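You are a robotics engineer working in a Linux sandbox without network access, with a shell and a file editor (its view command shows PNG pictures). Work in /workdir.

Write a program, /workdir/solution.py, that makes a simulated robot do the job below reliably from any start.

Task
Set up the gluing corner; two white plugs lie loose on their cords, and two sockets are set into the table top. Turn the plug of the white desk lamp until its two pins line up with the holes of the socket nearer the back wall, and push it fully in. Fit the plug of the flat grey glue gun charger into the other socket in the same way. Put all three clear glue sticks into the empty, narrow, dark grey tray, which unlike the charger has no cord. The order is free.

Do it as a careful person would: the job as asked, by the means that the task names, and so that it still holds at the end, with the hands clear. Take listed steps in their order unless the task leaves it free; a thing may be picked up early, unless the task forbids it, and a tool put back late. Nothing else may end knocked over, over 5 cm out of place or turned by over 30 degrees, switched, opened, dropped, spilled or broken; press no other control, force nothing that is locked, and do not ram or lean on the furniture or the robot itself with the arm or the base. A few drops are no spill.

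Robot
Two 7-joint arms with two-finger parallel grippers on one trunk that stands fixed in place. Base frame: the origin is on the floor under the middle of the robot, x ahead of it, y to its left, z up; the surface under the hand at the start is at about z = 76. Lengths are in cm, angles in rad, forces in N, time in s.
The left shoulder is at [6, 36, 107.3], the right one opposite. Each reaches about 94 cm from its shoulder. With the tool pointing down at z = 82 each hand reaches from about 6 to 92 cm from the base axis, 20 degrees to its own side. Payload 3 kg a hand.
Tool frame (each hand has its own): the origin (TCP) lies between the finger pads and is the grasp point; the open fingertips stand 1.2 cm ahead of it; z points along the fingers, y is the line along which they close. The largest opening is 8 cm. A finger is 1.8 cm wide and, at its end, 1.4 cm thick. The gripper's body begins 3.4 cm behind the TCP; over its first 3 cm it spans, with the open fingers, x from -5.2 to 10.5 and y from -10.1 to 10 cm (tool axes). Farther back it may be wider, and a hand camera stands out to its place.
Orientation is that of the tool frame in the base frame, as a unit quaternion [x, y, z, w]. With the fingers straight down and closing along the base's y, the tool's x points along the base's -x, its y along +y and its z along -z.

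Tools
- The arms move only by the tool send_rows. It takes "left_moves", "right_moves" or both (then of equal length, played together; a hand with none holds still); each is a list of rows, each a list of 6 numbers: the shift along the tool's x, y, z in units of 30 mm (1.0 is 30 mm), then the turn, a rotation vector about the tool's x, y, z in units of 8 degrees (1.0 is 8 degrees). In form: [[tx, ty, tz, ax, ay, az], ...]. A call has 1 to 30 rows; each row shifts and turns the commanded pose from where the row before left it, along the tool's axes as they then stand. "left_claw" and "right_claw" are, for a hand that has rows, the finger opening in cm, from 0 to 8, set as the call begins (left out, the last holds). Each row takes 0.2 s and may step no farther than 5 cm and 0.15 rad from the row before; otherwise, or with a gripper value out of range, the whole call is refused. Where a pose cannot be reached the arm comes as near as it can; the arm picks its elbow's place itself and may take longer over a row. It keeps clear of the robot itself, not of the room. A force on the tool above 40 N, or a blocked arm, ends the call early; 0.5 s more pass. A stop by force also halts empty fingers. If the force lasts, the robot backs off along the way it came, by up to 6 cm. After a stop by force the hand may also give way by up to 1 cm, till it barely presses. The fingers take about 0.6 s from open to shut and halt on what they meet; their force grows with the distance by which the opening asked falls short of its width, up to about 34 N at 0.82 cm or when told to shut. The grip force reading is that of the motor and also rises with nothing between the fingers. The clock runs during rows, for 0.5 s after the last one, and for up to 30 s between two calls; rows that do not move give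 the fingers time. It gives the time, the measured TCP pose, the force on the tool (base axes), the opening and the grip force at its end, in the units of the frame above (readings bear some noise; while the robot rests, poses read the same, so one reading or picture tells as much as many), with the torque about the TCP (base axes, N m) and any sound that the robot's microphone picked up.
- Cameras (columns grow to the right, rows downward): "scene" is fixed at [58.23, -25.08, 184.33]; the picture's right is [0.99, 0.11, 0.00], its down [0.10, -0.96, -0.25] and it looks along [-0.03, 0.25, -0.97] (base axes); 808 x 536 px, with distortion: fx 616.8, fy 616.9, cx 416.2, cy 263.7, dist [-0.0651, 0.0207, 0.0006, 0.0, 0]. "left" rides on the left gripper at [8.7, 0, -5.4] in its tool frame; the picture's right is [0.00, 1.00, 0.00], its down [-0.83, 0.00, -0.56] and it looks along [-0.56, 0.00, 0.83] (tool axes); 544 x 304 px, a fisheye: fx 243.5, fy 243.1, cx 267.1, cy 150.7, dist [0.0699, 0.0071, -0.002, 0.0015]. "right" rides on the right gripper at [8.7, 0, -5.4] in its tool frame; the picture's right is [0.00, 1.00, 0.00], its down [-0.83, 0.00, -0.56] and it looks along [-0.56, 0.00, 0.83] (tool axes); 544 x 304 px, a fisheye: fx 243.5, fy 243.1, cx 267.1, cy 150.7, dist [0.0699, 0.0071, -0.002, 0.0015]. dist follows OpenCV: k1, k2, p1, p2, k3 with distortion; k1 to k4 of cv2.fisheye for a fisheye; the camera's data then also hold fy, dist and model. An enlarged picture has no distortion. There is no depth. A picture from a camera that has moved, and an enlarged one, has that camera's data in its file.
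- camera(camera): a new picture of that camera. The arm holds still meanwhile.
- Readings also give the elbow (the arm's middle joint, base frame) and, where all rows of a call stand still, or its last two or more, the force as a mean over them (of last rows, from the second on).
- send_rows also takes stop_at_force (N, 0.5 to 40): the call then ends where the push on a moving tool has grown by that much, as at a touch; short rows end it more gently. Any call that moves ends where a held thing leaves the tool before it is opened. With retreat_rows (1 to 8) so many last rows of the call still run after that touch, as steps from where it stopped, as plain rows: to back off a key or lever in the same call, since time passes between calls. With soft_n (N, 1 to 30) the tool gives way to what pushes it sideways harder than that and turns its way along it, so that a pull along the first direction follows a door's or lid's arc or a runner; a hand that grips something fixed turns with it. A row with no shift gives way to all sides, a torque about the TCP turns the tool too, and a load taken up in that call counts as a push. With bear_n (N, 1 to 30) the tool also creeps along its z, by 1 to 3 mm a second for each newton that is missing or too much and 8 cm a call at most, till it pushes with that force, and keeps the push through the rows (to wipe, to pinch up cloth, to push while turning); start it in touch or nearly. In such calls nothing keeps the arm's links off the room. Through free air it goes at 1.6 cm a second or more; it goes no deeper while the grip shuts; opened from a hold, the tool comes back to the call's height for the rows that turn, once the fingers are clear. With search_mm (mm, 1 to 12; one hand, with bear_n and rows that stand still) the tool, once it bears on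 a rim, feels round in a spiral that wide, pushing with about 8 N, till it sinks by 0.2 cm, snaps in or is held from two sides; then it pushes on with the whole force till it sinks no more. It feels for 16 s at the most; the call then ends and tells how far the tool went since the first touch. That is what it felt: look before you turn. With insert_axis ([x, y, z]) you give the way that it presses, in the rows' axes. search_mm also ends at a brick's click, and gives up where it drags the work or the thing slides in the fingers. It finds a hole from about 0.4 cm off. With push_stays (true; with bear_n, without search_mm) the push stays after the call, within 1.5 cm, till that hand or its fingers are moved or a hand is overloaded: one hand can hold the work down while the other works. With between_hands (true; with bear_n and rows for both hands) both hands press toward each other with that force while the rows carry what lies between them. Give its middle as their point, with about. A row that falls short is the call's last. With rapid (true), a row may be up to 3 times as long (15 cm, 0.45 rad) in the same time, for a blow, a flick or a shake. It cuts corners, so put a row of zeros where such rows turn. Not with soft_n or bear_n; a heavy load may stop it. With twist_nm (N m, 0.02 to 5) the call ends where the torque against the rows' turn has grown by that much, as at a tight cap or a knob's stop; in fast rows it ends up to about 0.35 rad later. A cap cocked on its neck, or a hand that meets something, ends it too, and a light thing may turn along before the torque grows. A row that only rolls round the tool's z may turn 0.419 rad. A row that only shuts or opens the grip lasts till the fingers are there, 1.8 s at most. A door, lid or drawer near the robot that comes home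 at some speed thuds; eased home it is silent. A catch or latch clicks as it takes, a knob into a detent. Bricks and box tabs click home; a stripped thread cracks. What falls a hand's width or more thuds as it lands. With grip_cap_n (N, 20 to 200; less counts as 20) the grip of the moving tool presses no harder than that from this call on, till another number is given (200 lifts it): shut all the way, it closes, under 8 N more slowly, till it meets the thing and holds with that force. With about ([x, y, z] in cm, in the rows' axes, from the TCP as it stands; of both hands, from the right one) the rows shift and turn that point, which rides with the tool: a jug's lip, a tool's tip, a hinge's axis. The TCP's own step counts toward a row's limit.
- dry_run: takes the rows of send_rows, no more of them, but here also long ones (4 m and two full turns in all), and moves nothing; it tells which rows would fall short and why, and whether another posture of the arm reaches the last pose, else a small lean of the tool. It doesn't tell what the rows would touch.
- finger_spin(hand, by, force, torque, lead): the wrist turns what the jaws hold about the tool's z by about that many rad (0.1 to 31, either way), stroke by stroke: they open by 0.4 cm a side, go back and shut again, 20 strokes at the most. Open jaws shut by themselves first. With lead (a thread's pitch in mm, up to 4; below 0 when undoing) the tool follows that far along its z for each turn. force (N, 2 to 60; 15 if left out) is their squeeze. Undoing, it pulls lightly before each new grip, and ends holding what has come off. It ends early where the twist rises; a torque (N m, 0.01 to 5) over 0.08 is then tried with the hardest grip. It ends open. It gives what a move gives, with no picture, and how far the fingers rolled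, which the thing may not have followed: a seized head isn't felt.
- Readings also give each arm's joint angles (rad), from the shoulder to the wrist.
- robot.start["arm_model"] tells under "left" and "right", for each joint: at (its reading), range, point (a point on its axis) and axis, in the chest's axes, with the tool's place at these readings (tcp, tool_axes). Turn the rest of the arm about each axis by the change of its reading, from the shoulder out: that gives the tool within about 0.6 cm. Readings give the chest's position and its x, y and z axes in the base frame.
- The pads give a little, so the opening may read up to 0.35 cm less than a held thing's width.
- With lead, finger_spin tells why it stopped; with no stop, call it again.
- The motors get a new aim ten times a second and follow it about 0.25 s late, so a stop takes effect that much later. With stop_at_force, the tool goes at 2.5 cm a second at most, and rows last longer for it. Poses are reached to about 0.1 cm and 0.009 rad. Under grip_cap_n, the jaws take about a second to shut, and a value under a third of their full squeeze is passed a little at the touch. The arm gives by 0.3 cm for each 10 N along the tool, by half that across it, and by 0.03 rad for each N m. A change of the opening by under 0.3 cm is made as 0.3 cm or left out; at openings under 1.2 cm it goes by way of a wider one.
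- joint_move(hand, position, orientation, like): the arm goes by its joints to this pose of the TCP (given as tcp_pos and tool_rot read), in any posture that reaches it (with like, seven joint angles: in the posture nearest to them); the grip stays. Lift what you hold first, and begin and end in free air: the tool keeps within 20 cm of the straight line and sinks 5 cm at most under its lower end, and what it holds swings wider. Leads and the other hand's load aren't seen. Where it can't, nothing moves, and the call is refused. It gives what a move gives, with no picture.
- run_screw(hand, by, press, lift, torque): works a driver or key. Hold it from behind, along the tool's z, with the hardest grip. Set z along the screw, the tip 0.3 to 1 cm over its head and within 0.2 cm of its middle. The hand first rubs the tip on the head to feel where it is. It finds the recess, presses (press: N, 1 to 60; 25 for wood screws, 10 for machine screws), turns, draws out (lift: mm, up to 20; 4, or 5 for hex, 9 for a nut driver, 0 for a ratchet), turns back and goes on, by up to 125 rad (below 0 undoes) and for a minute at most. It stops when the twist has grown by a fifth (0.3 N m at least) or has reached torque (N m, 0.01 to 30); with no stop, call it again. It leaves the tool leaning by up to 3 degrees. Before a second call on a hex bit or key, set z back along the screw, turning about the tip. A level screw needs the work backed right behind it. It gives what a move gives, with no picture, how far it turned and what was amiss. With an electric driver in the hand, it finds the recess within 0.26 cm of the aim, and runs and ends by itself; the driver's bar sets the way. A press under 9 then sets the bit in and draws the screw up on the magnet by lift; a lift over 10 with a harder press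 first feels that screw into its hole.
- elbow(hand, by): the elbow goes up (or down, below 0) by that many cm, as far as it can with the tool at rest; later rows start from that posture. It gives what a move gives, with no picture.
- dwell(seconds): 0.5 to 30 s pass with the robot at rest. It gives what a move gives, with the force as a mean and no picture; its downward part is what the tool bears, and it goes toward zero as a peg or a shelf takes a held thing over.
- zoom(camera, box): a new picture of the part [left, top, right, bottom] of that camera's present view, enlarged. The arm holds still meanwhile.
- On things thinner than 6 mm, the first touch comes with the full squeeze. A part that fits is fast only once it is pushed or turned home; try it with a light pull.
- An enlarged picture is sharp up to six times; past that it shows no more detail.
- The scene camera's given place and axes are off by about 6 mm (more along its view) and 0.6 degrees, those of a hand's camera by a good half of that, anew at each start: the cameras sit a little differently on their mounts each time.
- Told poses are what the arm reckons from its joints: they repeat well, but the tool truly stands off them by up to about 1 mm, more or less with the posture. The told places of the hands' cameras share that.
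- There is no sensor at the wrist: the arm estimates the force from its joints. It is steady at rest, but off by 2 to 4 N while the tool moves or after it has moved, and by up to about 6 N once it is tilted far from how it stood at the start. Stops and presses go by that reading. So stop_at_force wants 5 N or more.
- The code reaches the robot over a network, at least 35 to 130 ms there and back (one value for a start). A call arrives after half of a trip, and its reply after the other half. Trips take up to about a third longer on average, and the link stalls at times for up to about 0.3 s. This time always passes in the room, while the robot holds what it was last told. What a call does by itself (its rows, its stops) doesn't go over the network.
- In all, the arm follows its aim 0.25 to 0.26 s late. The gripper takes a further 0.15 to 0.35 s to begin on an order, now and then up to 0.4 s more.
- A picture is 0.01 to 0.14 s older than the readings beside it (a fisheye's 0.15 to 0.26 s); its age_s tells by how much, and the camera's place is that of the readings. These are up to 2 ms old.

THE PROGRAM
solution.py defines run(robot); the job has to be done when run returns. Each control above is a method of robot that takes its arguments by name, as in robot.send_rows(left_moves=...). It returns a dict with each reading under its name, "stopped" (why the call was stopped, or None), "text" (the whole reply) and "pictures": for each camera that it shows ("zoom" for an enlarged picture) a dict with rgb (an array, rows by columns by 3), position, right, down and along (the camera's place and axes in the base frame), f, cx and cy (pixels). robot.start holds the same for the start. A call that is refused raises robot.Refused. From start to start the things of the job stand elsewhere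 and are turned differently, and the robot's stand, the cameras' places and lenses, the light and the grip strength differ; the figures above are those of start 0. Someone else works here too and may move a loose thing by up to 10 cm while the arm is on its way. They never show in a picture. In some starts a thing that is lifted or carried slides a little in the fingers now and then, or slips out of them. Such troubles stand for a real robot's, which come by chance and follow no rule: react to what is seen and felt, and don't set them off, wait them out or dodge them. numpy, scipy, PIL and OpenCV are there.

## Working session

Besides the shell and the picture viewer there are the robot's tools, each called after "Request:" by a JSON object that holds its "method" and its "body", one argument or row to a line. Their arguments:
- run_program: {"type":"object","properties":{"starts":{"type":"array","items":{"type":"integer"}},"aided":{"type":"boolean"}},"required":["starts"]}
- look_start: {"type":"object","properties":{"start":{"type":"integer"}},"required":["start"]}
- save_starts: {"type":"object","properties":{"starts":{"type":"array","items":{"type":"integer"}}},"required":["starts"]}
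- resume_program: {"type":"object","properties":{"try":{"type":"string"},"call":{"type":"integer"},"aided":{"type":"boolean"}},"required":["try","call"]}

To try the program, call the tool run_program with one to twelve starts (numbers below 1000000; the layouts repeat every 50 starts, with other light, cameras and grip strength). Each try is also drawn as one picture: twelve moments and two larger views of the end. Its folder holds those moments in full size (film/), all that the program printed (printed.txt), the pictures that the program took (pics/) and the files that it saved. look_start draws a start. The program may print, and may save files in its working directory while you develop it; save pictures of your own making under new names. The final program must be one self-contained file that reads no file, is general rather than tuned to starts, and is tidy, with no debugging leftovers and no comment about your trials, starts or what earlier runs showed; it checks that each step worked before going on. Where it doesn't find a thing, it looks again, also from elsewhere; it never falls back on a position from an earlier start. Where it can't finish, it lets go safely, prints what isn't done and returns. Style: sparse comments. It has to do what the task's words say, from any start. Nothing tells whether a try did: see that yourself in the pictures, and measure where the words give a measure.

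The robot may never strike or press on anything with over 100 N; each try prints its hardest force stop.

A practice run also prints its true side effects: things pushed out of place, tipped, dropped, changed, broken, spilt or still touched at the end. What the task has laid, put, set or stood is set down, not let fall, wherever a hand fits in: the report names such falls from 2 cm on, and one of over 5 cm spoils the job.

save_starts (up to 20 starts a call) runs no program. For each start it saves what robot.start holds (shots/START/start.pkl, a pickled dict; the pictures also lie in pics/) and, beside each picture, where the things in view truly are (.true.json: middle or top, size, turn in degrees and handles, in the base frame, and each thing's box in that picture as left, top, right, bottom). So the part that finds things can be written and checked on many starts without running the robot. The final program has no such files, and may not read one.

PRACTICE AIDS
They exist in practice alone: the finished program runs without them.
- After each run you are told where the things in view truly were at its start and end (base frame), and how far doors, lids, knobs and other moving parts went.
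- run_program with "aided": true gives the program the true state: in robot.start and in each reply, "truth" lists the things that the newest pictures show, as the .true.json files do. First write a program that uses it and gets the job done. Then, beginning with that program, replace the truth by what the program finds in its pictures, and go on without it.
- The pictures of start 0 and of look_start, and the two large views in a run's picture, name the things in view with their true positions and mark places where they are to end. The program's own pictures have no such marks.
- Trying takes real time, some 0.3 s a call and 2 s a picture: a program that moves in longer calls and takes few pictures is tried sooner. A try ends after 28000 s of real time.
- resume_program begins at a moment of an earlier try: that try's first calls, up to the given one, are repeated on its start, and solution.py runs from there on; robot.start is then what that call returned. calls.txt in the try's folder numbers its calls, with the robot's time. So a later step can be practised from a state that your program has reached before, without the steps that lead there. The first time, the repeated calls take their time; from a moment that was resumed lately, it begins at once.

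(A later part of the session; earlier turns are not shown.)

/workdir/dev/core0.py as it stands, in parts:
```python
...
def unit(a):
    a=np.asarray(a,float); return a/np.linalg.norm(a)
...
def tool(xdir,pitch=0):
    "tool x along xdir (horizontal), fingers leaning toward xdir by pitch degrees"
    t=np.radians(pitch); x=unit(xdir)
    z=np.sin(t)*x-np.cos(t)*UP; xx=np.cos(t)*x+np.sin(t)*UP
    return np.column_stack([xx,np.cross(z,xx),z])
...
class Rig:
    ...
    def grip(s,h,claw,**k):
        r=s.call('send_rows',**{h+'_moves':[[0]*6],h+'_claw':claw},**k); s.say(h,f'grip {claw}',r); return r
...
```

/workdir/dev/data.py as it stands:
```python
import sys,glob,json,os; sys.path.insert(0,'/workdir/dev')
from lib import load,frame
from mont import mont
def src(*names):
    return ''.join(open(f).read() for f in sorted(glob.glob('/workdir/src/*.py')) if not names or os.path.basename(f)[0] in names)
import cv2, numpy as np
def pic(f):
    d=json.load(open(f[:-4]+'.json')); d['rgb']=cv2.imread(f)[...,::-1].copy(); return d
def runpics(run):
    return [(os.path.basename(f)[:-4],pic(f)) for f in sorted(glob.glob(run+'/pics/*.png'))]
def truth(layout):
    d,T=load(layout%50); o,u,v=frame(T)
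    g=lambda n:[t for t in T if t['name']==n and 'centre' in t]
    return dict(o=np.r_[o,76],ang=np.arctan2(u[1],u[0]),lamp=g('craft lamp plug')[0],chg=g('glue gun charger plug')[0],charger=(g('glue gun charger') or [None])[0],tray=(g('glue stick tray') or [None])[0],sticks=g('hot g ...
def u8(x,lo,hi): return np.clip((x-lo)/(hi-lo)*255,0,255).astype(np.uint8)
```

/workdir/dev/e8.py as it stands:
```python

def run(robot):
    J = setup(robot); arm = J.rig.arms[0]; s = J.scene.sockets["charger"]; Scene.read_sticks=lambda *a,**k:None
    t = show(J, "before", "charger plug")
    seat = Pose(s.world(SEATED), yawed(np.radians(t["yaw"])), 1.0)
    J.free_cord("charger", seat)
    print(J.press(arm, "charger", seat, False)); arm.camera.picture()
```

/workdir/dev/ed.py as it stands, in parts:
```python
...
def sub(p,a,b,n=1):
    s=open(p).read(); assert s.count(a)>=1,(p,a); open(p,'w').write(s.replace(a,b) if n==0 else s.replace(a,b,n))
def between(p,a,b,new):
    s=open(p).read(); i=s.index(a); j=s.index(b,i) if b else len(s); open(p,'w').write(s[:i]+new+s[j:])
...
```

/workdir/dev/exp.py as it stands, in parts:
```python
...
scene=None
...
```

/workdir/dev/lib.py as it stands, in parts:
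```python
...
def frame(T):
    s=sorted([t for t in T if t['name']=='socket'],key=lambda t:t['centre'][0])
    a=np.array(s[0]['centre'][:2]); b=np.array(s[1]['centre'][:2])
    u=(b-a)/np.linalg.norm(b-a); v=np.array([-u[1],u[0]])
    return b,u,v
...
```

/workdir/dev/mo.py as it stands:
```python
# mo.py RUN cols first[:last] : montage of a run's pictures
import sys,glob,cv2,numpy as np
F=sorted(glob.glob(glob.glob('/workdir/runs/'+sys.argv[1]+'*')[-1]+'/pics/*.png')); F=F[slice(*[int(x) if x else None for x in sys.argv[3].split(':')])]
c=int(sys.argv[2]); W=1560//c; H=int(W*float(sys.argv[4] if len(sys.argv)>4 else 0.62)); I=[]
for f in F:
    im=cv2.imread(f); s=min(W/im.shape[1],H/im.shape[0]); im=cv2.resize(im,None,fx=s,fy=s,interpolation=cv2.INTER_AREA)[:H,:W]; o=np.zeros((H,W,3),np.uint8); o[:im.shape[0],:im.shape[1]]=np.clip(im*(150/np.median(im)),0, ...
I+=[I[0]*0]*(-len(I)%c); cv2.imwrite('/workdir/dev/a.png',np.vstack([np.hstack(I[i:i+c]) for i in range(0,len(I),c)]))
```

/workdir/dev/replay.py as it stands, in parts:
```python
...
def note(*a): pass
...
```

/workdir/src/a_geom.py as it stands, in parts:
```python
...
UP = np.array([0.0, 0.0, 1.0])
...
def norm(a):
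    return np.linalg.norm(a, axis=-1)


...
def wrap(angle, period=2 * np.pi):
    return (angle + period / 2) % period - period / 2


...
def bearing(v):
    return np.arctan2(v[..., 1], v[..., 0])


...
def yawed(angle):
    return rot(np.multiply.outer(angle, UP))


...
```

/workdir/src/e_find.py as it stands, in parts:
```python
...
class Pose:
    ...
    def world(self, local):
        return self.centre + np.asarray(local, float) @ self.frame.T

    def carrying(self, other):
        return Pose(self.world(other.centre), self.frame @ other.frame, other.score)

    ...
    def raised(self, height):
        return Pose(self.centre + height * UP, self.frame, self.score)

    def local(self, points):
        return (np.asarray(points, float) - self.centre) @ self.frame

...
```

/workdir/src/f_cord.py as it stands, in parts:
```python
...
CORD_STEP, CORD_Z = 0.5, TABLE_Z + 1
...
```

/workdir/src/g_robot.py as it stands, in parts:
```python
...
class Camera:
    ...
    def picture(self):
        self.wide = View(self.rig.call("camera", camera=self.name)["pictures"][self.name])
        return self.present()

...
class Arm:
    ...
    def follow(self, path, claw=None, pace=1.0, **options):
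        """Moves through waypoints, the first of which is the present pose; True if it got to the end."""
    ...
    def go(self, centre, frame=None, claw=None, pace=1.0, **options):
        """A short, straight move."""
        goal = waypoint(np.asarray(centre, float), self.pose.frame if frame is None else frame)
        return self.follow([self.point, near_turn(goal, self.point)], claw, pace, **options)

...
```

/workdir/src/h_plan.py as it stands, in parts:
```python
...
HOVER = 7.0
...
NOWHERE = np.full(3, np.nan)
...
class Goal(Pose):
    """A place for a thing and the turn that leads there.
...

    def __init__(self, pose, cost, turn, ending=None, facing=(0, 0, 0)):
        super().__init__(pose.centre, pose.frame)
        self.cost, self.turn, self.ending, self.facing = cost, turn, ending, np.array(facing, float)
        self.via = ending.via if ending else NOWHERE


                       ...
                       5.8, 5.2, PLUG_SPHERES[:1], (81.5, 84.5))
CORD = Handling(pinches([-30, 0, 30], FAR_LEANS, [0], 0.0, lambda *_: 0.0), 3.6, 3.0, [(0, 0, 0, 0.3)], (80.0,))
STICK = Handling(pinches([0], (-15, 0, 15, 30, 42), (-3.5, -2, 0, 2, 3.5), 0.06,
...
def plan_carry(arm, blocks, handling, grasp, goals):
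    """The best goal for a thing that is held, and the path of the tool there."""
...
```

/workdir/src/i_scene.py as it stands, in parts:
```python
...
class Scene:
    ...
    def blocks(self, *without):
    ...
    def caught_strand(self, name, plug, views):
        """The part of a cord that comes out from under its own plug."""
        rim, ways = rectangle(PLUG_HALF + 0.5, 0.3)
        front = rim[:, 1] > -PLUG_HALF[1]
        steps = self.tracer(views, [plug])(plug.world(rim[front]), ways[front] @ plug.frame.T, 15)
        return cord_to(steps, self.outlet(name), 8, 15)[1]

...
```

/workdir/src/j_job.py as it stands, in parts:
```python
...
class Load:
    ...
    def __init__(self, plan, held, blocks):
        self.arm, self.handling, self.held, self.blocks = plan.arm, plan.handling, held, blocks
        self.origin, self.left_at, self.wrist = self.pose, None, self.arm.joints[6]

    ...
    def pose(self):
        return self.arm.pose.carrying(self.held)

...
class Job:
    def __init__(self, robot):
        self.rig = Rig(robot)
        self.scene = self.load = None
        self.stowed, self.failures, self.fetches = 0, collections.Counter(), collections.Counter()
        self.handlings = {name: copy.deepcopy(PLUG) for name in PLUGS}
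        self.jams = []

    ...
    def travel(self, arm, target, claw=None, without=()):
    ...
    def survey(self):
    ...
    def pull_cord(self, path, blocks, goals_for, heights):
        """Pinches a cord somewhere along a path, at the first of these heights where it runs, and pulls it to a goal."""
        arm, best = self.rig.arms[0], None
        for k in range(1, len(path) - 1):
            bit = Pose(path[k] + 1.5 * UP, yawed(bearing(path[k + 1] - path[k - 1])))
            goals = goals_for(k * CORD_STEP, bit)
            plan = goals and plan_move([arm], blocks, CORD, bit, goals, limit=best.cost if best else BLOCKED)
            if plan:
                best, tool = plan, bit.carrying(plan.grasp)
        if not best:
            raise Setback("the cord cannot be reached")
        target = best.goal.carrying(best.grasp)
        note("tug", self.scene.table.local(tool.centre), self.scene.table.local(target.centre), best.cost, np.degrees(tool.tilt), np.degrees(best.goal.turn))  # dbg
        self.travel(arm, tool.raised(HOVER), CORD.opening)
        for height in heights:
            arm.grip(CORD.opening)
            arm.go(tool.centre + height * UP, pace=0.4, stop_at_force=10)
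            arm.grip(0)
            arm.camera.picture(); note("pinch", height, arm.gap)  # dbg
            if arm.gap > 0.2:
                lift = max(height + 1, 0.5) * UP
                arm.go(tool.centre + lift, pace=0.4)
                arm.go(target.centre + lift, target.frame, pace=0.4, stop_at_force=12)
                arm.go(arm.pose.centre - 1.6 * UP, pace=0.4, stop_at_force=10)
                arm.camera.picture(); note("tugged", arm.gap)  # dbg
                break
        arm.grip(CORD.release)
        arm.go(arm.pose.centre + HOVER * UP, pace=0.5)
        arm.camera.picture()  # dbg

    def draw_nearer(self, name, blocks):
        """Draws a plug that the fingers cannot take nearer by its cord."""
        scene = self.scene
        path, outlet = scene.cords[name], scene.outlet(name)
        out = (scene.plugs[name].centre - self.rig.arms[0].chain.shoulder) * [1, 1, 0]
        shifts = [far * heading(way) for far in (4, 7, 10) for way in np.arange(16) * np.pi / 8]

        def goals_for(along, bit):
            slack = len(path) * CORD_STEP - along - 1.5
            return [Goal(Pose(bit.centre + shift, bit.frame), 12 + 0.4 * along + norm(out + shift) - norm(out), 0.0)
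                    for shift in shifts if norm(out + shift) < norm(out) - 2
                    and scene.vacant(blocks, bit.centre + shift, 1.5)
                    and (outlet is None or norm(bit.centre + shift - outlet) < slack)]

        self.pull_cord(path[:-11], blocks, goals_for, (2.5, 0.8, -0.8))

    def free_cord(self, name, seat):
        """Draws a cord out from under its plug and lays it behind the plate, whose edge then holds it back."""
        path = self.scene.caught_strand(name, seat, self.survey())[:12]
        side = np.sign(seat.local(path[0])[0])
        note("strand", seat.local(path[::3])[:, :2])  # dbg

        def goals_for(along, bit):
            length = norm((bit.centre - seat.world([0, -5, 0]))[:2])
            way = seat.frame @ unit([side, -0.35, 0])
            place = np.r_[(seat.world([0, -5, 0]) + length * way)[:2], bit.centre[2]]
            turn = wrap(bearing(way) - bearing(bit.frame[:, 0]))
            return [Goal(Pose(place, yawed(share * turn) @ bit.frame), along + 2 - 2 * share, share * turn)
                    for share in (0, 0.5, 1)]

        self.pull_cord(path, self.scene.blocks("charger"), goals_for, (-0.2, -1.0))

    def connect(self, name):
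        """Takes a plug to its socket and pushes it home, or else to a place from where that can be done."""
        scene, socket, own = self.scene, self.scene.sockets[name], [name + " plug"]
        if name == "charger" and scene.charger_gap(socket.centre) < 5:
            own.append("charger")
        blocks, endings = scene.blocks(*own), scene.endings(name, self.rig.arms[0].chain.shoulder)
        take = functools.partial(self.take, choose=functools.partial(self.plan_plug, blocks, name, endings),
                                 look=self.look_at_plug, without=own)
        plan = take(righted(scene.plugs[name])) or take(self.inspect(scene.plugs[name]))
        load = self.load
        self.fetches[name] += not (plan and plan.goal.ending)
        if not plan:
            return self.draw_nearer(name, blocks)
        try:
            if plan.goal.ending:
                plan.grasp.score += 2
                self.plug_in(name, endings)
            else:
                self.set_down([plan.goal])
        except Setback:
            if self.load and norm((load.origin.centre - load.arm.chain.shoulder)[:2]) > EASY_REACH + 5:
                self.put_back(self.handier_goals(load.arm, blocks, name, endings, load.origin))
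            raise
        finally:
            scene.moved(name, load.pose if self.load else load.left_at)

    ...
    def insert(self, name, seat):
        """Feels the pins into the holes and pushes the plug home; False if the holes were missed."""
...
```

Request:
{"method": "resume_program", "body": {
  "try": "031_start309",
  "call": 103,
  "aided": true
}}

```text
start 309: the program crashed; ended at 178 s after 13 calls; force stops 0; side effects: none; picture: runs/036_start309/film.png
truly, at the start (base frame, cm): glue gun charger plug middle [50.3, -7.0, 78.1], turned -146.0 degrees; socket middle [73.8, -31.9, 75.8], turned -129.0 degrees; craft lamp plug middle [96.1, -38.9, 78.1], turned 124.0 degrees; socket middle [88.9, -44.1, 75.8], turned -129.0 degrees; hot glue stick middle [69.6, 40.6, 76.3], turned -97.0 degrees; glue stick tray top [65.6, 5.6, 76.2], turned -51.0 degrees; hot glue stick middle [41.8, 6.8, 76.3], turned -132.0 degrees; hot glue stick middle [62.0, 23.2, 76.3], turned -5.0 degrees; glue gun charger middle [54.0, -21.0, 77.0], turned 107.0 degrees; glue gun charger cord middle [48.9, -7.4, 76.9]; glue stick tray middle [65.6, 5.6, 76.9], turned -51.0 degrees; silicone glue mat middle [87.8, 11.5, 76.1], turned -127.0 degrees; glue gun switch middle [87.4, 43.9, 89.1], slid to 0.0 (shut 0.0, open 0.7); glue gun trigger middle [86.2, 42.4, 83.6], slid to -0.0 (shut 0.0, open 0.8); polishing cloth middle [49.2, -58.6, 88.3], its own corners [[47.5, -40.3, 88.3], [31.5, -59.5, 88.3], [50.7, -75.9, 88.3], [66.7, -56.7, 88.4]], 100% lying open; cordless glue gun middle [85.0, 41.0, 82.4], turned -129.0 degrees
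truly, at the end (base frame, cm): glue gun charger plug middle [73.7, -31.9, 77.7], turned 51.0 degrees; socket middle [73.8, -31.9, 75.8], turned -129.0 degrees; craft lamp plug middle [88.9, -44.1, 77.2], turned 51.0 degrees; socket middle [88.9, -44.1, 75.8], turned -129.0 degrees; hot glue stick middle [69.6, 40.6, 76.3], turned -97.0 degrees; glue stick tray top [65.6, 5.6, 76.2], turned -51.0 degrees; hot glue stick middle [41.8, 6.8, 76.3], turned -132.0 degrees; hot glue stick middle [62.0, 23.2, 76.3], turned -5.0 degrees; polishing cloth middle [49.2, -58.6, 88.3], its own corners [[47.5, -40.3, 88.3], [31.5, -59.5, 88.3], [50.7, -75.9, 88.3], [66.7, -56.7, 88.4]], 100% lying open; spray bottle trigger middle [66.0, -68.5, 110.5], turned to -0.0 degrees (shut 0.0, open 20.0); spray bottle middle [63.7, -71.4, 101.5], turned -129.0 degrees; spray paint button middle [73.3, -61.1, 104.4], slid to -0.0 (shut 0.0, open 0.2); silver spray paint middle [73.3, -61.1, 95.8], turned -129.0 degrees; acrylic ice crystal middle [52.2, -85.9, 104.5], turned -165.0 degrees; thread spool middle [52.3, -85.9, 98.6], turned 31.0 degrees; top craft chest drawer middle [38.9, -74.5, 74.9], slid to 0.0 (shut 0.0, open 34.3)
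truly, parts that move: glue gun switch slides from 0 (shut) to 7 (open) mm: 0 at the start, 0 to 0 on the way, 0 at the end; glue gun trigger slides from 0 (shut) to 8 (open) mm: -0 at the start, -0 to -0 on the way, -0 at the end; lamp key slides from 0 (shut) to 2 (open) mm: -0 at the start, -0 to -0 on the way, -0 at the end; spray paint button slides from 0 (shut) to 2 (open) mm: -0 at the start, -0 to -0 on the way, -0 at the end; spray bottle trigger turns from 0 (shut) to 20 (open) degrees: -0 at the start, -0 to -0 on the way, -0 at the end; top craft chest drawer slides from 0 (shut) to 343 (open) mm: 0 at the start, 0 to 0 on the way, 0 at the end; third left findings cabinet drawer slides from 0 (shut) to 125 (open) mm: 0 at the start, 0 to 0 on the way, 0 at the end
Traceback (most recent call last):
  File "solution.py", line 2618, in run
    J.free_cord("charger", seat)
    ~~~~~~~~~~~^^^^^^^^^^^^^^^^^
  File "solution.py", line 2227, in free_cord
    self.pull_cord(path, self.scene.blocks("charger"), goals_for, (-0.2, -1.0))
    ~~~~~~~~~~~~~~^^^^^^^^^^^^^^^^^^^^^^^^^^^^^^^^^^^^^^^^^^^^^^^^^^^^^^^^^^^^^
  File "solution.py", line 2177, in pull_cord
    raise Setback("the cord cannot be reached")
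<run_path>.Setback: the cord cannot be reached
```

```bash
cd /workdir && cat runs/036_start309/printed.txt | cut -c1-400; ls runs/036_start309/pics; python3 dev/mo.py 036_start309 3 -6: 0.6
```

```text
Traceback (most recent call last):
  File "solution.py", line 2618, in run
    J.free_cord("charger", seat)
    ~~~~~~~~~~~^^^^^^^^^^^^^^^^^
  File "solution.py", line 2227, in free_cord
    self.pull_cord(path, self.scene.blocks("charger"), goals_for, (-0.2, -1.0))
    ~~~~~~~~~~~~~~^^^^^^^^^^^^^^^^^^^^^^^^^^^^^^^^^^^^^^^^^^^^^^^^^^^^^^^^^^^^^
  File "solution.py", line 2177, in pull_cord
    raise Setback("the cord cannot be reached")
<run_path>.Setback: the cord cannot be reached
125_zoom.json
125_zoom.png
127_scene.json
127_scene.png
128_left.json
128_left.png
129_right.json
129_right.png
130_right.json
130_right.png
132_scene.json
132_scene.png
133_zoom.json
133_zoom.png
134_zoom.json
134_zoom.png
135_zoom.json
135_zoom.png
136_zoom.json
136_zoom.png
137_zoom.json
137_zoom.png
138_zoom.json
138_zoom.png
```

View /workdir/dev/a.png

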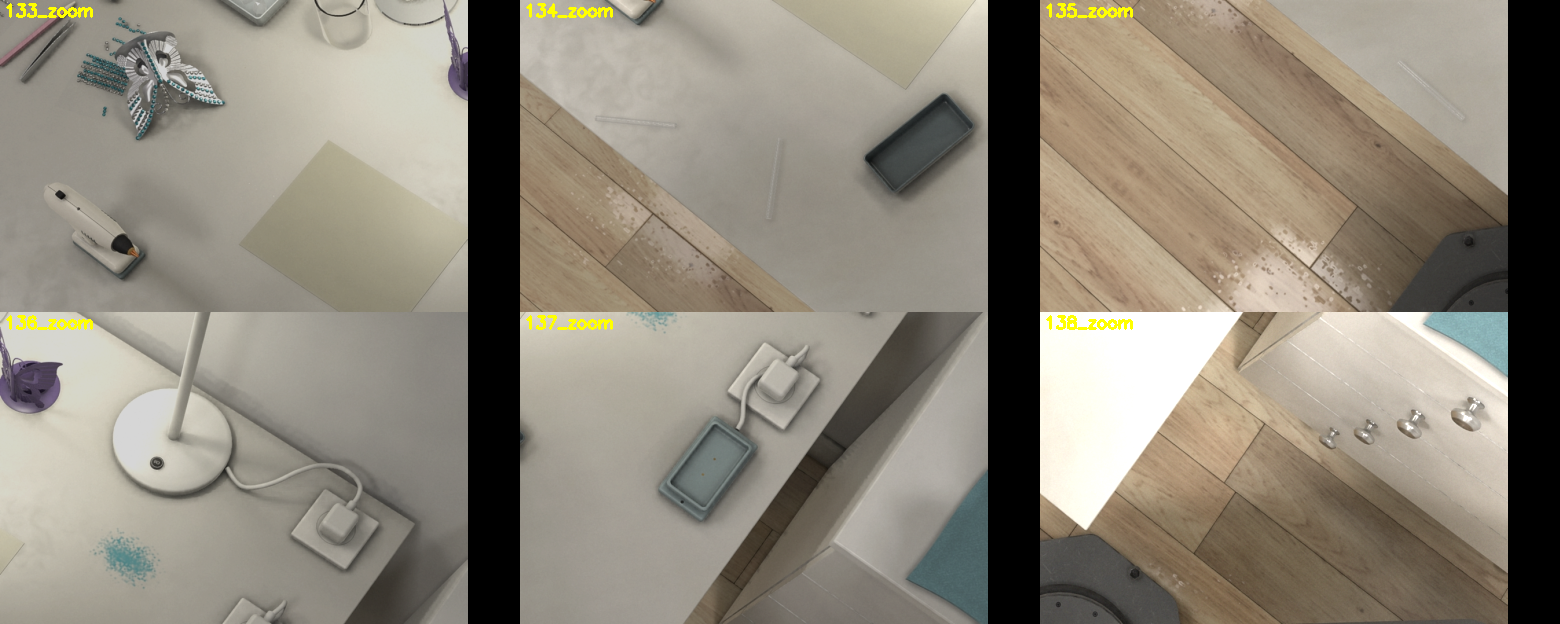

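```bash
cd /workdir && ls runs/036_start309; cat runs/036_start309/log.txt | cut -c1-400; cat dev/rp.py dev/dbg.py; cat src/b_kin.py | tail -30
```

```text
calls.txt
dump.pkl
film
film.png
log.txt
pics
printed.txt
solution.py
[1 0s] before gap 5.82 F [0.23 0.10 0.32] tcp [73.87 -31.75 88.01] yaw 135 ((73.70 -31.90 77.70) 51.00 2 67.82)
[9 177s] lamps (((-2.60 24.20 -0.90) -170 0.84) ((-29.20 -16.60 11.10) 143 0.39))
[9 177s] boxes (2.08 0.69 1.40) (1.08 1.76 0.68)
[9 177s] plugs (((-0.00 -0.00) 1.00 100.00 -64.60 23.00 18.50) ((-20.00 -0.00) 0.87 -14.60 10.30 6.50 18.50) ((3.00 -6.00) 0.62 -16.00 -89.10 25.00 18.00) ((1.00 23.00) 0.59 -21.60 -119.30 5.00 5.00))
[9 177s]       TRUTH craft lamp plug err [-0.07 0.08 -0.05] z 77.20 yaw err 0.41 tilt 0.00 true 0
[9 177s]       TRUTH glue gun charger plug err [-0.62 0.50 1.35] z 77.70 yaw err 0.00 tilt 10.85 true 2
[9 177s] strand [[2.47 2.49] [1.89 3.86] [1.14 5.14] [0.55 6.52]]
# helpers to re-plan from a recorded survey
from t_end import *
def job(run,k):
    r=list(records('*'+run,['survey']))[k]; J=Job(FR(truth(r.start)['start'])); J.scene=r.scene
    return J,r.scene,r
def say(pl,S):
    return 'NONE' if not pl else '%.1f p%d o%.1f t%d e%.0f%s'%(pl.cost,np.degrees(np.arcsin(pl.grasp.frame[2,0])),norm(pl.grasp.centre[:2]),np.degrees(pl.goal.turn),pl.goal.ending.cost if pl.goal.ending else -1,(' PIVOT' if pl.goal.facing.any() else '')+(' VIA' if not np.isnan(pl.goal.via[0]) else '')+(' FETCH %s'%S.table.local(pl.goal.centre)[:2].round() if not pl.goal.ending else '')+(' skew %d'%np.degrees(pl.skew) if pl.skew else ''))


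import re as _re, time as _time
_S = {"clock": 0, "n": 0, "truth": None, "pic": 0}


def _fmt(x):
    if isinstance(x, np.ndarray): return "[" + " ".join(_fmt(v) for v in x) + "]"
    if isinstance(x, (float, np.floating)): return f"{x:.2f}"
    if isinstance(x, (list, tuple)): return "(" + " ".join(_fmt(v) for v in x) + ")"
    return str(x)


def note(*a):
    with open("log.txt", "a") as f:
        f.write(f"[{_S['n']} {_S['clock']:.0f}s] " + " ".join(_fmt(x) for x in a) + "\n")


def note_call(name, arguments, reply):
    _S["n"] += 1
    _S["clock"] = reply.get("clock", _S["clock"])
    if reply.get("truth"): _S["truth"] = reply["truth"]
    if reply.get("stopped"): note("   stopped:", reply["stopped"][:110])
    for line in reply["text"].split("\n"):
        if name not in ("zoom", "camera") and not line.startswith(("left_", "right_", "chest", "clock", "right joints", "left joints", "stopped in", "stops so far", "hardest press")):
            note("   text:", line[:200])


def check(name, centre, frame=None):
    things = [t for t in _S["truth"] or [] if t["name"].endswith(name) and "centre" in t and t.get("size")]
    if not things: return
    t = min(things, key=lambda t: norm(np.array(t["centre"]) - centre))
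    extra = [] if frame is None else ["yaw err", wrap(np.degrees(bearing(frame[:, 0])) - t["yaw"], 360 if "plug" in name else 180), "tilt", np.degrees(np.arccos(min(frame[2, 2], 1))), "true", t["tilt"]]
    note("      TRUTH", t["name"], "err", centre - t["centre"], "z", t["centre"][2], *extra)


def _plain(x):
    if isinstance(x, View):
        return ("view", {**{k: v for k, v in vars(x).items() if k not in ("rgb", "cache")}, "key": int(x.rgb[::7, ::11].astype(int).sum())})
    if isinstance(x, Pose): return ("pose", (x.centre, x.frame, x.score))
    if isinstance(x, Scene): return ("scene", {k: _plain(v) for k, v in vars(x).items()})
    if isinstance(x, dict): return ("dict", {k: _plain(v) for k, v in x.items()})
    if isinstance(x, (list, tuple)): return ("list", [_plain(v) for v in x])
    return ("raw", x)


def dump(kind, **things):
    import pickle
    with open("dump.pkl", "ab") as f:
        pickle.dump((kind, _S["n"], _S["truth"], _plain(things)), f)

    def links(self, q):
        """Spheres (centres, radii) that cover the arm from the shoulder to the flange."""
        p, R, points, axes = self.forward(q)
        shoulder, upper, elbow, wrist = (points[:, i] for i in (1, 2, 3, 5))
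        fore = axes[:, 4] * np.sign(dot(axes[:, 4], wrist - elbow))[:, None]
        side, z = axes[:, 5], R[..., 2]
        balls = [(shoulder + f * (upper - shoulder), 6.5) for f in (0.3, 0.55, 0.8)]
        balls += [(elbow + s * axes[:, 3], 6.2) for s in (-5, 0, 5)]
        balls += [(wrist - s * fore, 5.8) for s in (32, 27, 22)]
        balls += [(wrist - s * fore + 8 * side, r) for s, r in ((19, 3.6), (14, 3.4), (9, 3.8), (4, 4.4))]
        balls += [(wrist + s * side, 5.0) for s in (0, 4, 7.5)]
        balls += [(p - s * z, 4.7) for s in (13, 16.5, 20.7, 24.5)]
        return np.stack([c for c, _ in balls], 1), np.array([r for _, r in balls])


def hand_spheres(gap):
    """Spheres (centres in the tool frame, radii) that cover the hand, its camera and fingers."""
    balls = [(x, y, z, 1.2) for y in (-9, -6.8, -4.5, -2.2, 0, 2.2, 4.5, 6.8, 9)
             for z, w in ((-4.7, 0.8), (-7.2, 1.0), (-9.5, 1.6)) for x in (-w, w)]
    balls += [(x, y, z, 0.6) for x in (-4.7, -3.2) for y in (-1.4, 0, 1.4) for z in (-5.0, -6.4, -7.8)]
    balls += [(9.1, 0, -6.7, 2.2), (6.3, 0, -8.3, 1.0), (-4.6, 4.6, -12.6, 2.8), (-4.6, -4.6, -12.6, 1.0)]
    body = len(balls)
    for s in (-1, 1):
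        balls += [(x, s * (gap / 2 + y), z, 0.4) for x in (-0.5, 0.5) for y in (0.4, 1.0) for z in (0.8, 0)]
        balls += [(0, s * (gap / 2 + y), z, r) for y, z, r in ((1.2, -1.2, 0.95), (1.8, -2.5, 1.05))]
    balls = np.array(balls)
    return balls[:, :3], balls[:, 3], body
```

View /workdir/runs/036_start309/pics/137_zoom.png

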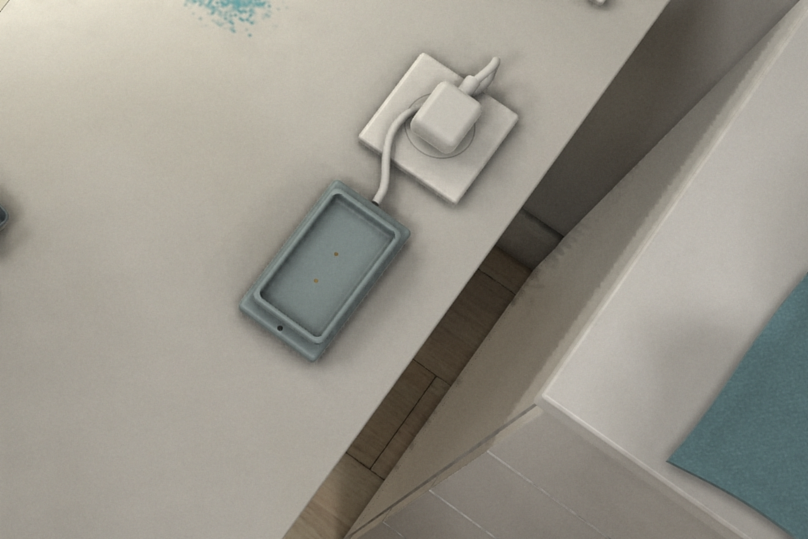

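```bash
cd /workdir && python3 - <<'E'
import sys; sys.path.insert(0,'dev'); from ed import *
between(J,'''        target = best.goal.carrying(best.grasp)
        note("tug"''','''    def draw_nearer''','''        note("tug", self.scene.table.local(tool.centre), self.scene.table.local(best.goal.centre), best.cost, np.degrees(tool.tilt), np.degrees(best.goal.turn))  # dbg
        self.travel(arm, tool.raised(HOVER), CORD.opening)
        for height in heights:
            arm.grip(CORD.opening)
            arm.go(tool.centre + height * UP, pace=0.4, stop_at_force=10)
            arm.grip(0)
            arm.camera.picture(); note("pinch", height, arm.gap)  # dbg
            if arm.gap > 0.2:
                goal, way = plan_carry(arm, blocks, CORD, best.grasp, [best.goal])
                if goal:
                    arm.follow(way, pace=0.4, stop_at_force=12)
                arm.go(np.r_[arm.pose.centre[:2], CORD_Z + 0.5], pace=0.4, stop_at_force=10)
                arm.camera.picture(); note("tugged", arm.gap)  # dbg
                break
        arm.grip(CORD.release)
        arm.go(arm.pose.centre + HOVER * UP, pace=0.5)
        arm.camera.picture()  # dbg

''')
between(J,'''        path = self.scene.caught_strand(name, seat, self.survey())[:12]''','''    def connect''','''        path = self.scene.caught_strand(name, seat, self.survey())[:12]
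        self.scene.plugs[name] = seat.raised(0.6)
        bend, way = seat.world([0, -5, 0]), seat.frame @ unit([np.sign(seat.local(path[0])[0]), -0.35, 0])
        note("strand", seat.local(path[::3])[:, :2])  # dbg

        def goals_for(along, bit):
            pivot = np.r_[bend[:2], bit.centre[2]]
            length, turn = norm(bit.centre - pivot), wrap(bearing(way) - bearing(bit.frame[:, 0]))
            via = pivot + length * unit(way + unit(bit.centre - pivot))
            return [Goal(Pose(pivot + length * way, yawed(share * turn) @ bit.frame), along + 2 - 2 * share,
                         share * turn, via=via) for share in (0, 0.5, 1)]

        self.pull_cord(path, self.scene.blocks("charger"), goals_for, (-0.2, -1.0))

''')
sub(H,'''def __init__(self, pose, cost, turn, ending=None, facing=(0, 0, 0)):''','''def __init__(self, pose, cost, turn, ending=None, facing=(0, 0, 0), via=NOWHERE):''')
sub(H,'''self.via = ending.via if ending else NOWHERE''','''self.via = ending.via if ending else via''')
E
cat dev/ed.py; grep -n "def draw_nearer\|def connect" src/j_job.py; python3 dev/exp.py dev/e8.py 031_start309 2
```

```text
import os; os.chdir('/workdir')
def sub(p,a,b,n=1):
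    s=open(p).read(); assert s.count(a)>=1,(p,a); open(p,'w').write(s.replace(a,b) if n==0 else s.replace(a,b,n))
def between(p,a,b,new):
    s=open(p).read(); i=s.index(a); j=s.index(b,i) if b else len(s); open(p,'w').write(s[:i]+new+s[j:])
A,B,C,D,E,F,G,H,I,J=['src/'+n+'.py' for n in 'a_geom b_kin c_cam d_fit e_find f_cord g_robot h_plan i_scene j_job'.split()]
388:    def draw_nearer(self, name, blocks):
420:    def connect(self, name):
```

Request:
{"method": "resume_program", "body": {
  "try": "031_start309",
  "call": 103,
  "aided": true
}}

```text
start 309: the program ran to its end; ended at 227 s after 38 calls; force stops 1, the hardest at 60 N; side effects: none; picture: runs/037_start309/film.png
truly, at the start (base frame, cm): glue gun charger plug middle [50.3, -7.0, 78.1], turned -146.0 degrees; socket middle [73.8, -31.9, 75.8], turned -129.0 degrees; craft lamp plug middle [96.1, -38.9, 78.1], turned 124.0 degrees; socket middle [88.9, -44.1, 75.8], turned -129.0 degrees; hot glue stick middle [69.6, 40.6, 76.3], turned -97.0 degrees; glue stick tray top [65.6, 5.6, 76.2], turned -51.0 degrees; hot glue stick middle [41.8, 6.8, 76.3], turned -132.0 degrees; hot glue stick middle [62.0, 23.2, 76.3], turned -5.0 degrees; glue gun charger middle [54.0, -21.0, 77.0], turned 107.0 degrees; glue gun charger cord middle [48.9, -7.4, 76.9]; glue stick tray middle [65.6, 5.6, 76.9], turned -51.0 degrees; silicone glue mat middle [87.8, 11.5, 76.1], turned -127.0 degrees; glue gun switch middle [87.4, 43.9, 89.1], slid to 0.0 (shut 0.0, open 0.7); glue gun trigger middle [86.2, 42.4, 83.6], slid to -0.0 (shut 0.0, open 0.8); polishing cloth middle [49.2, -58.6, 88.3], its own corners [[47.5, -40.3, 88.3], [31.5, -59.5, 88.3], [50.7, -75.9, 88.3], [66.7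, -56.7, 88.4]], 100% lying open; cordless glue gun middle [85.0, 41.0, 82.4], turned -129.0 degrees
truly, at the end (base frame, cm): glue gun charger plug middle [73.7, -31.9, 77.7], turned 51.0 degrees; socket middle [73.8, -31.9, 75.8], turned -129.0 degrees; craft lamp plug middle [88.9, -44.1, 77.2], turned 51.0 degrees; socket middle [88.9, -44.1, 75.8], turned -129.0 degrees; hot glue stick middle [69.6, 40.6, 76.3], turned -97.0 degrees; glue stick tray top [65.6, 5.6, 76.2], turned -51.0 degrees; hot glue stick middle [41.8, 6.8, 76.3], turned -132.0 degrees; hot glue stick middle [62.0, 23.2, 76.3], turned -5.0 degrees; glue gun charger cord middle [74.5, -31.3, 77.6]; glue gun charger middle [66.3, -19.2, 77.2], turned -62.0 degrees; craft lamp cord middle [95.0, -39.5, 78.9]; lamp key middle [98.4, -21.4, 78.0], slid to -0.0 (shut 0.0, open 0.2); silver spray paint middle [73.3, -61.1, 95.8], turned -129.0 degrees; craft lamp middle [102.6, -23.9, 95.9], turned -121.0 degrees; spray paint button middle [73.3, -61.1, 104.4], slid to -0.0 (shut 0.0, open 0.2); polishing cloth middle [49.2, -58.6, 88.3], its own corners [[47.5, -40.3, 88.3], [31.5, -59.5, 88.3], [50.7, -75.9, 88.3], [66.7, -56.7, 88.4]], 100% lying open
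truly, parts that move: glue gun switch slides from 0 (shut) to 7 (open) mm: 0 at the start, 0 to 0 on the way, 0 at the end; glue gun trigger slides from 0 (shut) to 8 (open) mm: -0 at the start, -0 to -0 on the way, -0 at the end; lamp key slides from 0 (shut) to 2 (open) mm: -0 at the start, -0 to -0 on the way, -0 at the end; spray paint button slides from 0 (shut) to 2 (open) mm: -0 at the start, -0 to -0 on the way, -0 at the end; spray bottle trigger turns from 0 (shut) to 20 (open) degrees: -0 at the start, -0 to -0 on the way, -0 at the end; top craft chest drawer slides from 0 (shut) to 343 (open) mm: 0 at the start, 0 to 0 on the way, 0 at the end; third left findings cabinet drawer slides from 0 (shut) to 125 (open) mm: 0 at the start, 0 to 0 on the way, 0 at the end
False
```

```bash
cd /workdir && cat runs/037_start309/log.txt | cut -c1-300 | tail -32; python3 dev/mo.py 037_start309 3 -6: 0.6
```

```text
[1 0s] before gap 5.82 F [0.23 0.10 0.32] tcp [73.87 -31.75 88.01] yaw 135 ((73.70 -31.90 77.70) 51.00 2 67.82)
[9 177s] lamps (((-2.60 24.20 -0.90) -170 0.84) ((-29.20 -16.60 11.10) 143 0.39))
[9 177s] boxes (2.08 0.69 1.40) (1.08 1.76 0.68)
[9 177s] plugs (((-0.00 -0.00) 1.00 100.00 -64.60 22.50 18.00) ((-20.00 -0.00) 0.87 -14.60 10.30 6.50 18.50) ((3.00 -6.00) 0.62 -16.00 -88.90 25.00 19.00) ((1.00 23.00) 0.59 -21.60 -119.40 5.00 5.00))
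[9 177s]       TRUTH craft lamp plug err [-0.07 0.08 -0.05] z 77.20 yaw err 0.41 tilt 0.00 true 0
[9 177s]       TRUTH glue gun charger plug err [-0.62 0.50 1.36] z 77.70 yaw err 0.13 tilt 10.69 true 2
[9 177s] strand [[2.47 2.49] [1.89 3.86] [1.14 5.14] [0.55 6.52]]
[9 177s] tug [-22.46 2.39 1.60] [-11.69 7.80 1.60] 2.89 180.00 -126.48
[9 177s] travel right [72.91 -28.11 85.50] 0.59
[14 203s] pinch -0.20 0.50
[14 203s] carry cost 1.32 0.59 turn -126.85
[15 204s]    stopped: stopped in row 3 (right hand): the force on the tool changed by as much as was asked; the commanded pose now l
[16 206s]    stopped: stopped in row 1 (right hand): the force on the tool changed by as much as was asked; the commanded pose now l
[17 206s] tugged 0.50
[20 210s] press lean 0.00
[20 210s] travel right [73.74 -31.83 84.50] 0.02
[25 218s]    stopped: stopped in row 9 (right hand): the force on the tool changed by as much as was asked; the commanded pose now l
[25 218s] press touch [0.02 0.19 0.58] [-1.47 0.96 2.11]
[26 219s] push 81.07 [-3.45 0.98 8.71] False
[27 220s] push 81.06 [-4.67 0.65 15.94] False
[28 222s] push 81.02 [-4.68 2.13 21.89] False
[29 223s] push 80.98 [-5.43 0.65 27.67] False
[30 224s]    stopped: stopped in row 3 (right hand): the force on the tool passed its limit at 60 N (the readings are from after the
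[30 224s] push 81.09 [-15.90 1.09 49.52] False
[30 224s] pressed [0.19 0.25 0.59] False
[33 227s] press seen [0.06 -0.27 0.82] 0.40
[33 227s]       TRUTH glue gun charger plug err [0.10 -0.20 0.27] z 77.70 yaw err 0.26 tilt 0.00 true 2
```

View /workdir/dev/a.png

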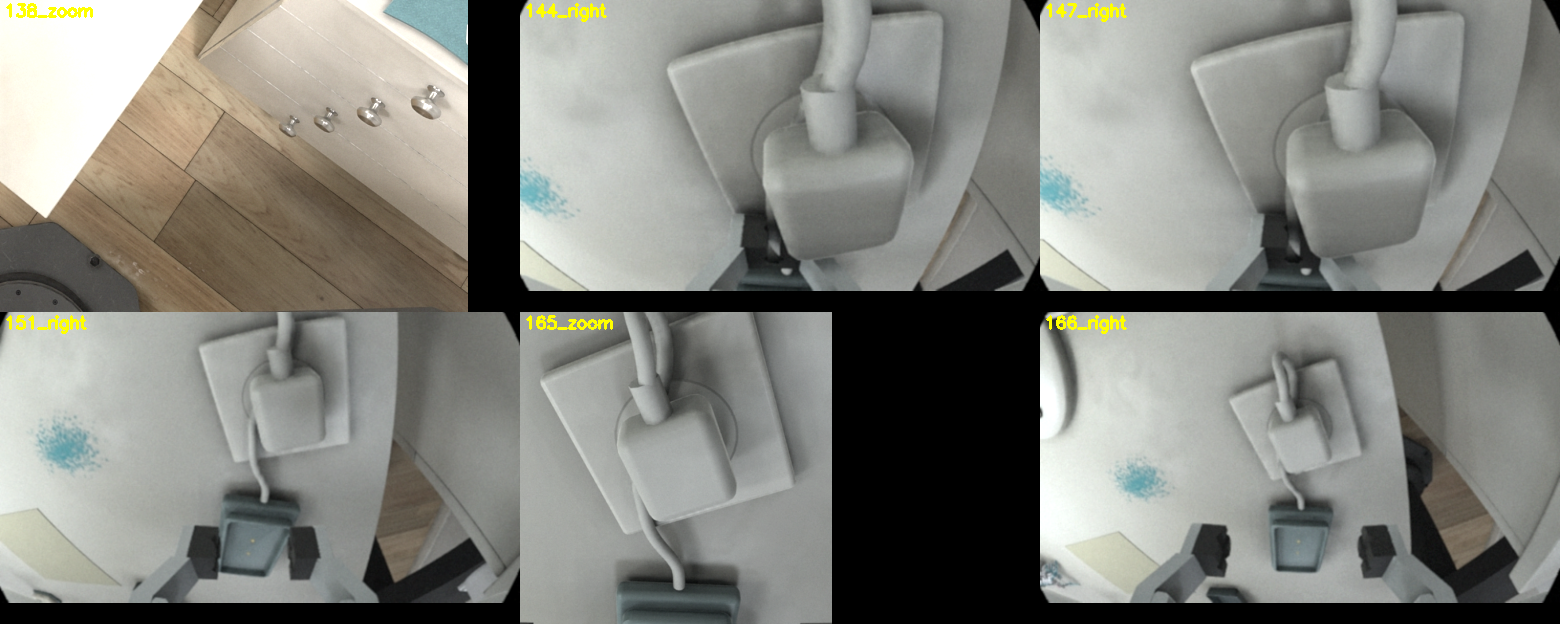

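```bash
cd /workdir && python3 - <<'E'
import sys; sys.path.insert(0,'dev'); from ed import *
sub(H,'''[(0, 0, 0, 0.3)], (80.0,))''','''[(0, 0, 0, 0.3)], (78.5, 80.0))''')
E
python3 dev/exp.py dev/e8.py 031_start309 2
```

```text
(no output)
```

Request:
{"method": "resume_program", "body": {
  "try": "031_start309",
  "call": 103,
  "aided": true
}}

```text
start 309: the program ran to its end; ended at 238 s after 39 calls; force stops 0; side effects: none; picture: runs/038_start309/film.png
truly, at the start (base frame, cm): glue gun charger plug middle [50.3, -7.0, 78.1], turned -146.0 degrees; socket middle [73.8, -31.9, 75.8], turned -129.0 degrees; craft lamp plug middle [96.1, -38.9, 78.1], turned 124.0 degrees; socket middle [88.9, -44.1, 75.8], turned -129.0 degrees; hot glue stick middle [69.6, 40.6, 76.3], turned -97.0 degrees; glue stick tray top [65.6, 5.6, 76.2], turned -51.0 degrees; hot glue stick middle [41.8, 6.8, 76.3], turned -132.0 degrees; hot glue stick middle [62.0, 23.2, 76.3], turned -5.0 degrees; glue gun charger middle [54.0, -21.0, 77.0], turned 107.0 degrees; glue gun charger cord middle [48.9, -7.4, 76.9]; glue stick tray middle [65.6, 5.6, 76.9], turned -51.0 degrees; silicone glue mat middle [87.8, 11.5, 76.1], turned -127.0 degrees; glue gun switch middle [87.4, 43.9, 89.1], slid to 0.0 (shut 0.0, open 0.7); glue gun trigger middle [86.2, 42.4, 83.6], slid to -0.0 (shut 0.0, open 0.8); polishing cloth middle [49.2, -58.6, 88.3], its own corners [[47.5, -40.3, 88.3], [31.5, -59.5, 88.3], [50.7, -75.9, 88.3], [66.7, -56.7, 88.4]], 100% lying open; cordless glue gun middle [85.0, 41.0, 82.4], turned -129.0 degrees
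truly, at the end (base frame, cm): glue gun charger plug middle [73.8, -31.9, 77.2], turned 51.0 degrees; socket middle [73.8, -31.9, 75.8], turned -129.0 degrees; craft lamp plug middle [88.9, -44.1, 77.2], turned 51.0 degrees; socket middle [88.9, -44.1, 75.8], turned -129.0 degrees; hot glue stick middle [69.6, 40.6, 76.3], turned -97.0 degrees; glue stick tray top [65.6, 5.6, 76.2], turned -51.0 degrees; hot glue stick middle [41.8, 6.8, 76.3], turned -132.0 degrees; hot glue stick middle [62.0, 23.2, 76.3], turned -5.0 degrees; glue gun charger cord middle [80.7, -32.3, 77.0]; glue gun charger middle [90.1, -21.3, 77.0], turned -128.0 degrees; craft lamp cord middle [95.0, -39.5, 78.9]; lamp key middle [98.4, -21.4, 78.0], slid to -0.0 (shut 0.0, open 0.2); silver spray paint middle [73.3, -61.1, 95.8], turned -129.0 degrees; craft lamp middle [102.6, -23.9, 95.9], turned -121.0 degrees; spray paint button middle [73.3, -61.1, 104.4], slid to -0.0 (shut 0.0, open 0.2); polishing cloth middle [49.2, -58.6, 88.3], its own corners [[47.5, -40.3, 88.3], [31.5, -59.5, 88.3], [50.7, -75.9, 88.3], [66.7, -56.7, 88.4]], 100% lying open
truly, parts that move: glue gun switch slides from 0 (shut) to 7 (open) mm: 0 at the start, 0 to 0 on the way, 0 at the end; glue gun trigger slides from 0 (shut) to 8 (open) mm: -0 at the start, -0 to -0 on the way, -0 at the end; lamp key slides from 0 (shut) to 2 (open) mm: -0 at the start, -0 to -0 on the way, -0 at the end; spray paint button slides from 0 (shut) to 2 (open) mm: -0 at the start, -0 to -0 on the way, -0 at the end; spray bottle trigger turns from 0 (shut) to 20 (open) degrees: -0 at the start, -0 to -0 on the way, -0 at the end; top craft chest drawer slides from 0 (shut) to 343 (open) mm: 0 at the start, 0 to 0 on the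 way, 0 at the end; third left findings cabinet drawer slides from 0 (shut) to 125 (open) mm: 0 at the start, 0 to 0 on the way, 0 at the end
True
```

```bash
cd /workdir && cat runs/038_start309/log.txt | cut -c1-200 | tail -n +7; python3 dev/mo.py 038_start309 3 -5: 0.6
```

```text
[9 177s] strand [[2.47 2.49] [1.89 3.86] [1.14 5.14] [0.55 6.52]]
[9 177s] tug [-22.46 2.39 1.60] [-11.69 7.80 1.60] 2.88 180.00 -126.48
[9 177s] travel right [72.91 -28.11 85.50] 0.59
[14 203s] pinch -0.20 0.50
[14 203s] carry cost 1.32 0.72 turn -126.59
[18 214s] tugged 0.50
[21 217s] press lean -6.00
[21 217s] travel right [73.09 -31.65 84.58] 0.23
[25 226s]    stopped: stopped in row 9 (right hand): the force on the tool changed by as much as was asked; the commanded pose now l
[25 226s] press touch [0.11 0.05 0.57] [0.54 -0.85 0.31]
[26 227s] push 81.13 [-2.81 -0.88 8.53] False
[27 229s] push 81.10 [-4.32 -0.68 15.82] False
[28 230s] push 81.04 [-4.48 0.78 20.98] False
[29 232s]    text: heard: snap
[29 232s] push 80.60 [-3.32 0.99 20.34] True
[30 233s] push 80.58 [-4.66 -0.48 27.41] True
[31 235s] eased 80.63 [2.05 -0.53 0.70]
[31 235s] pressed [-0.11 0.04 0.06] True
[34 237s] press seen [-0.22 0.02 0.29] 0.43
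[34 237s]       TRUTH glue gun charger plug err [-0.28 0.09 0.24] z 77.20 yaw err -0.44 tilt 0.00 true 0
```

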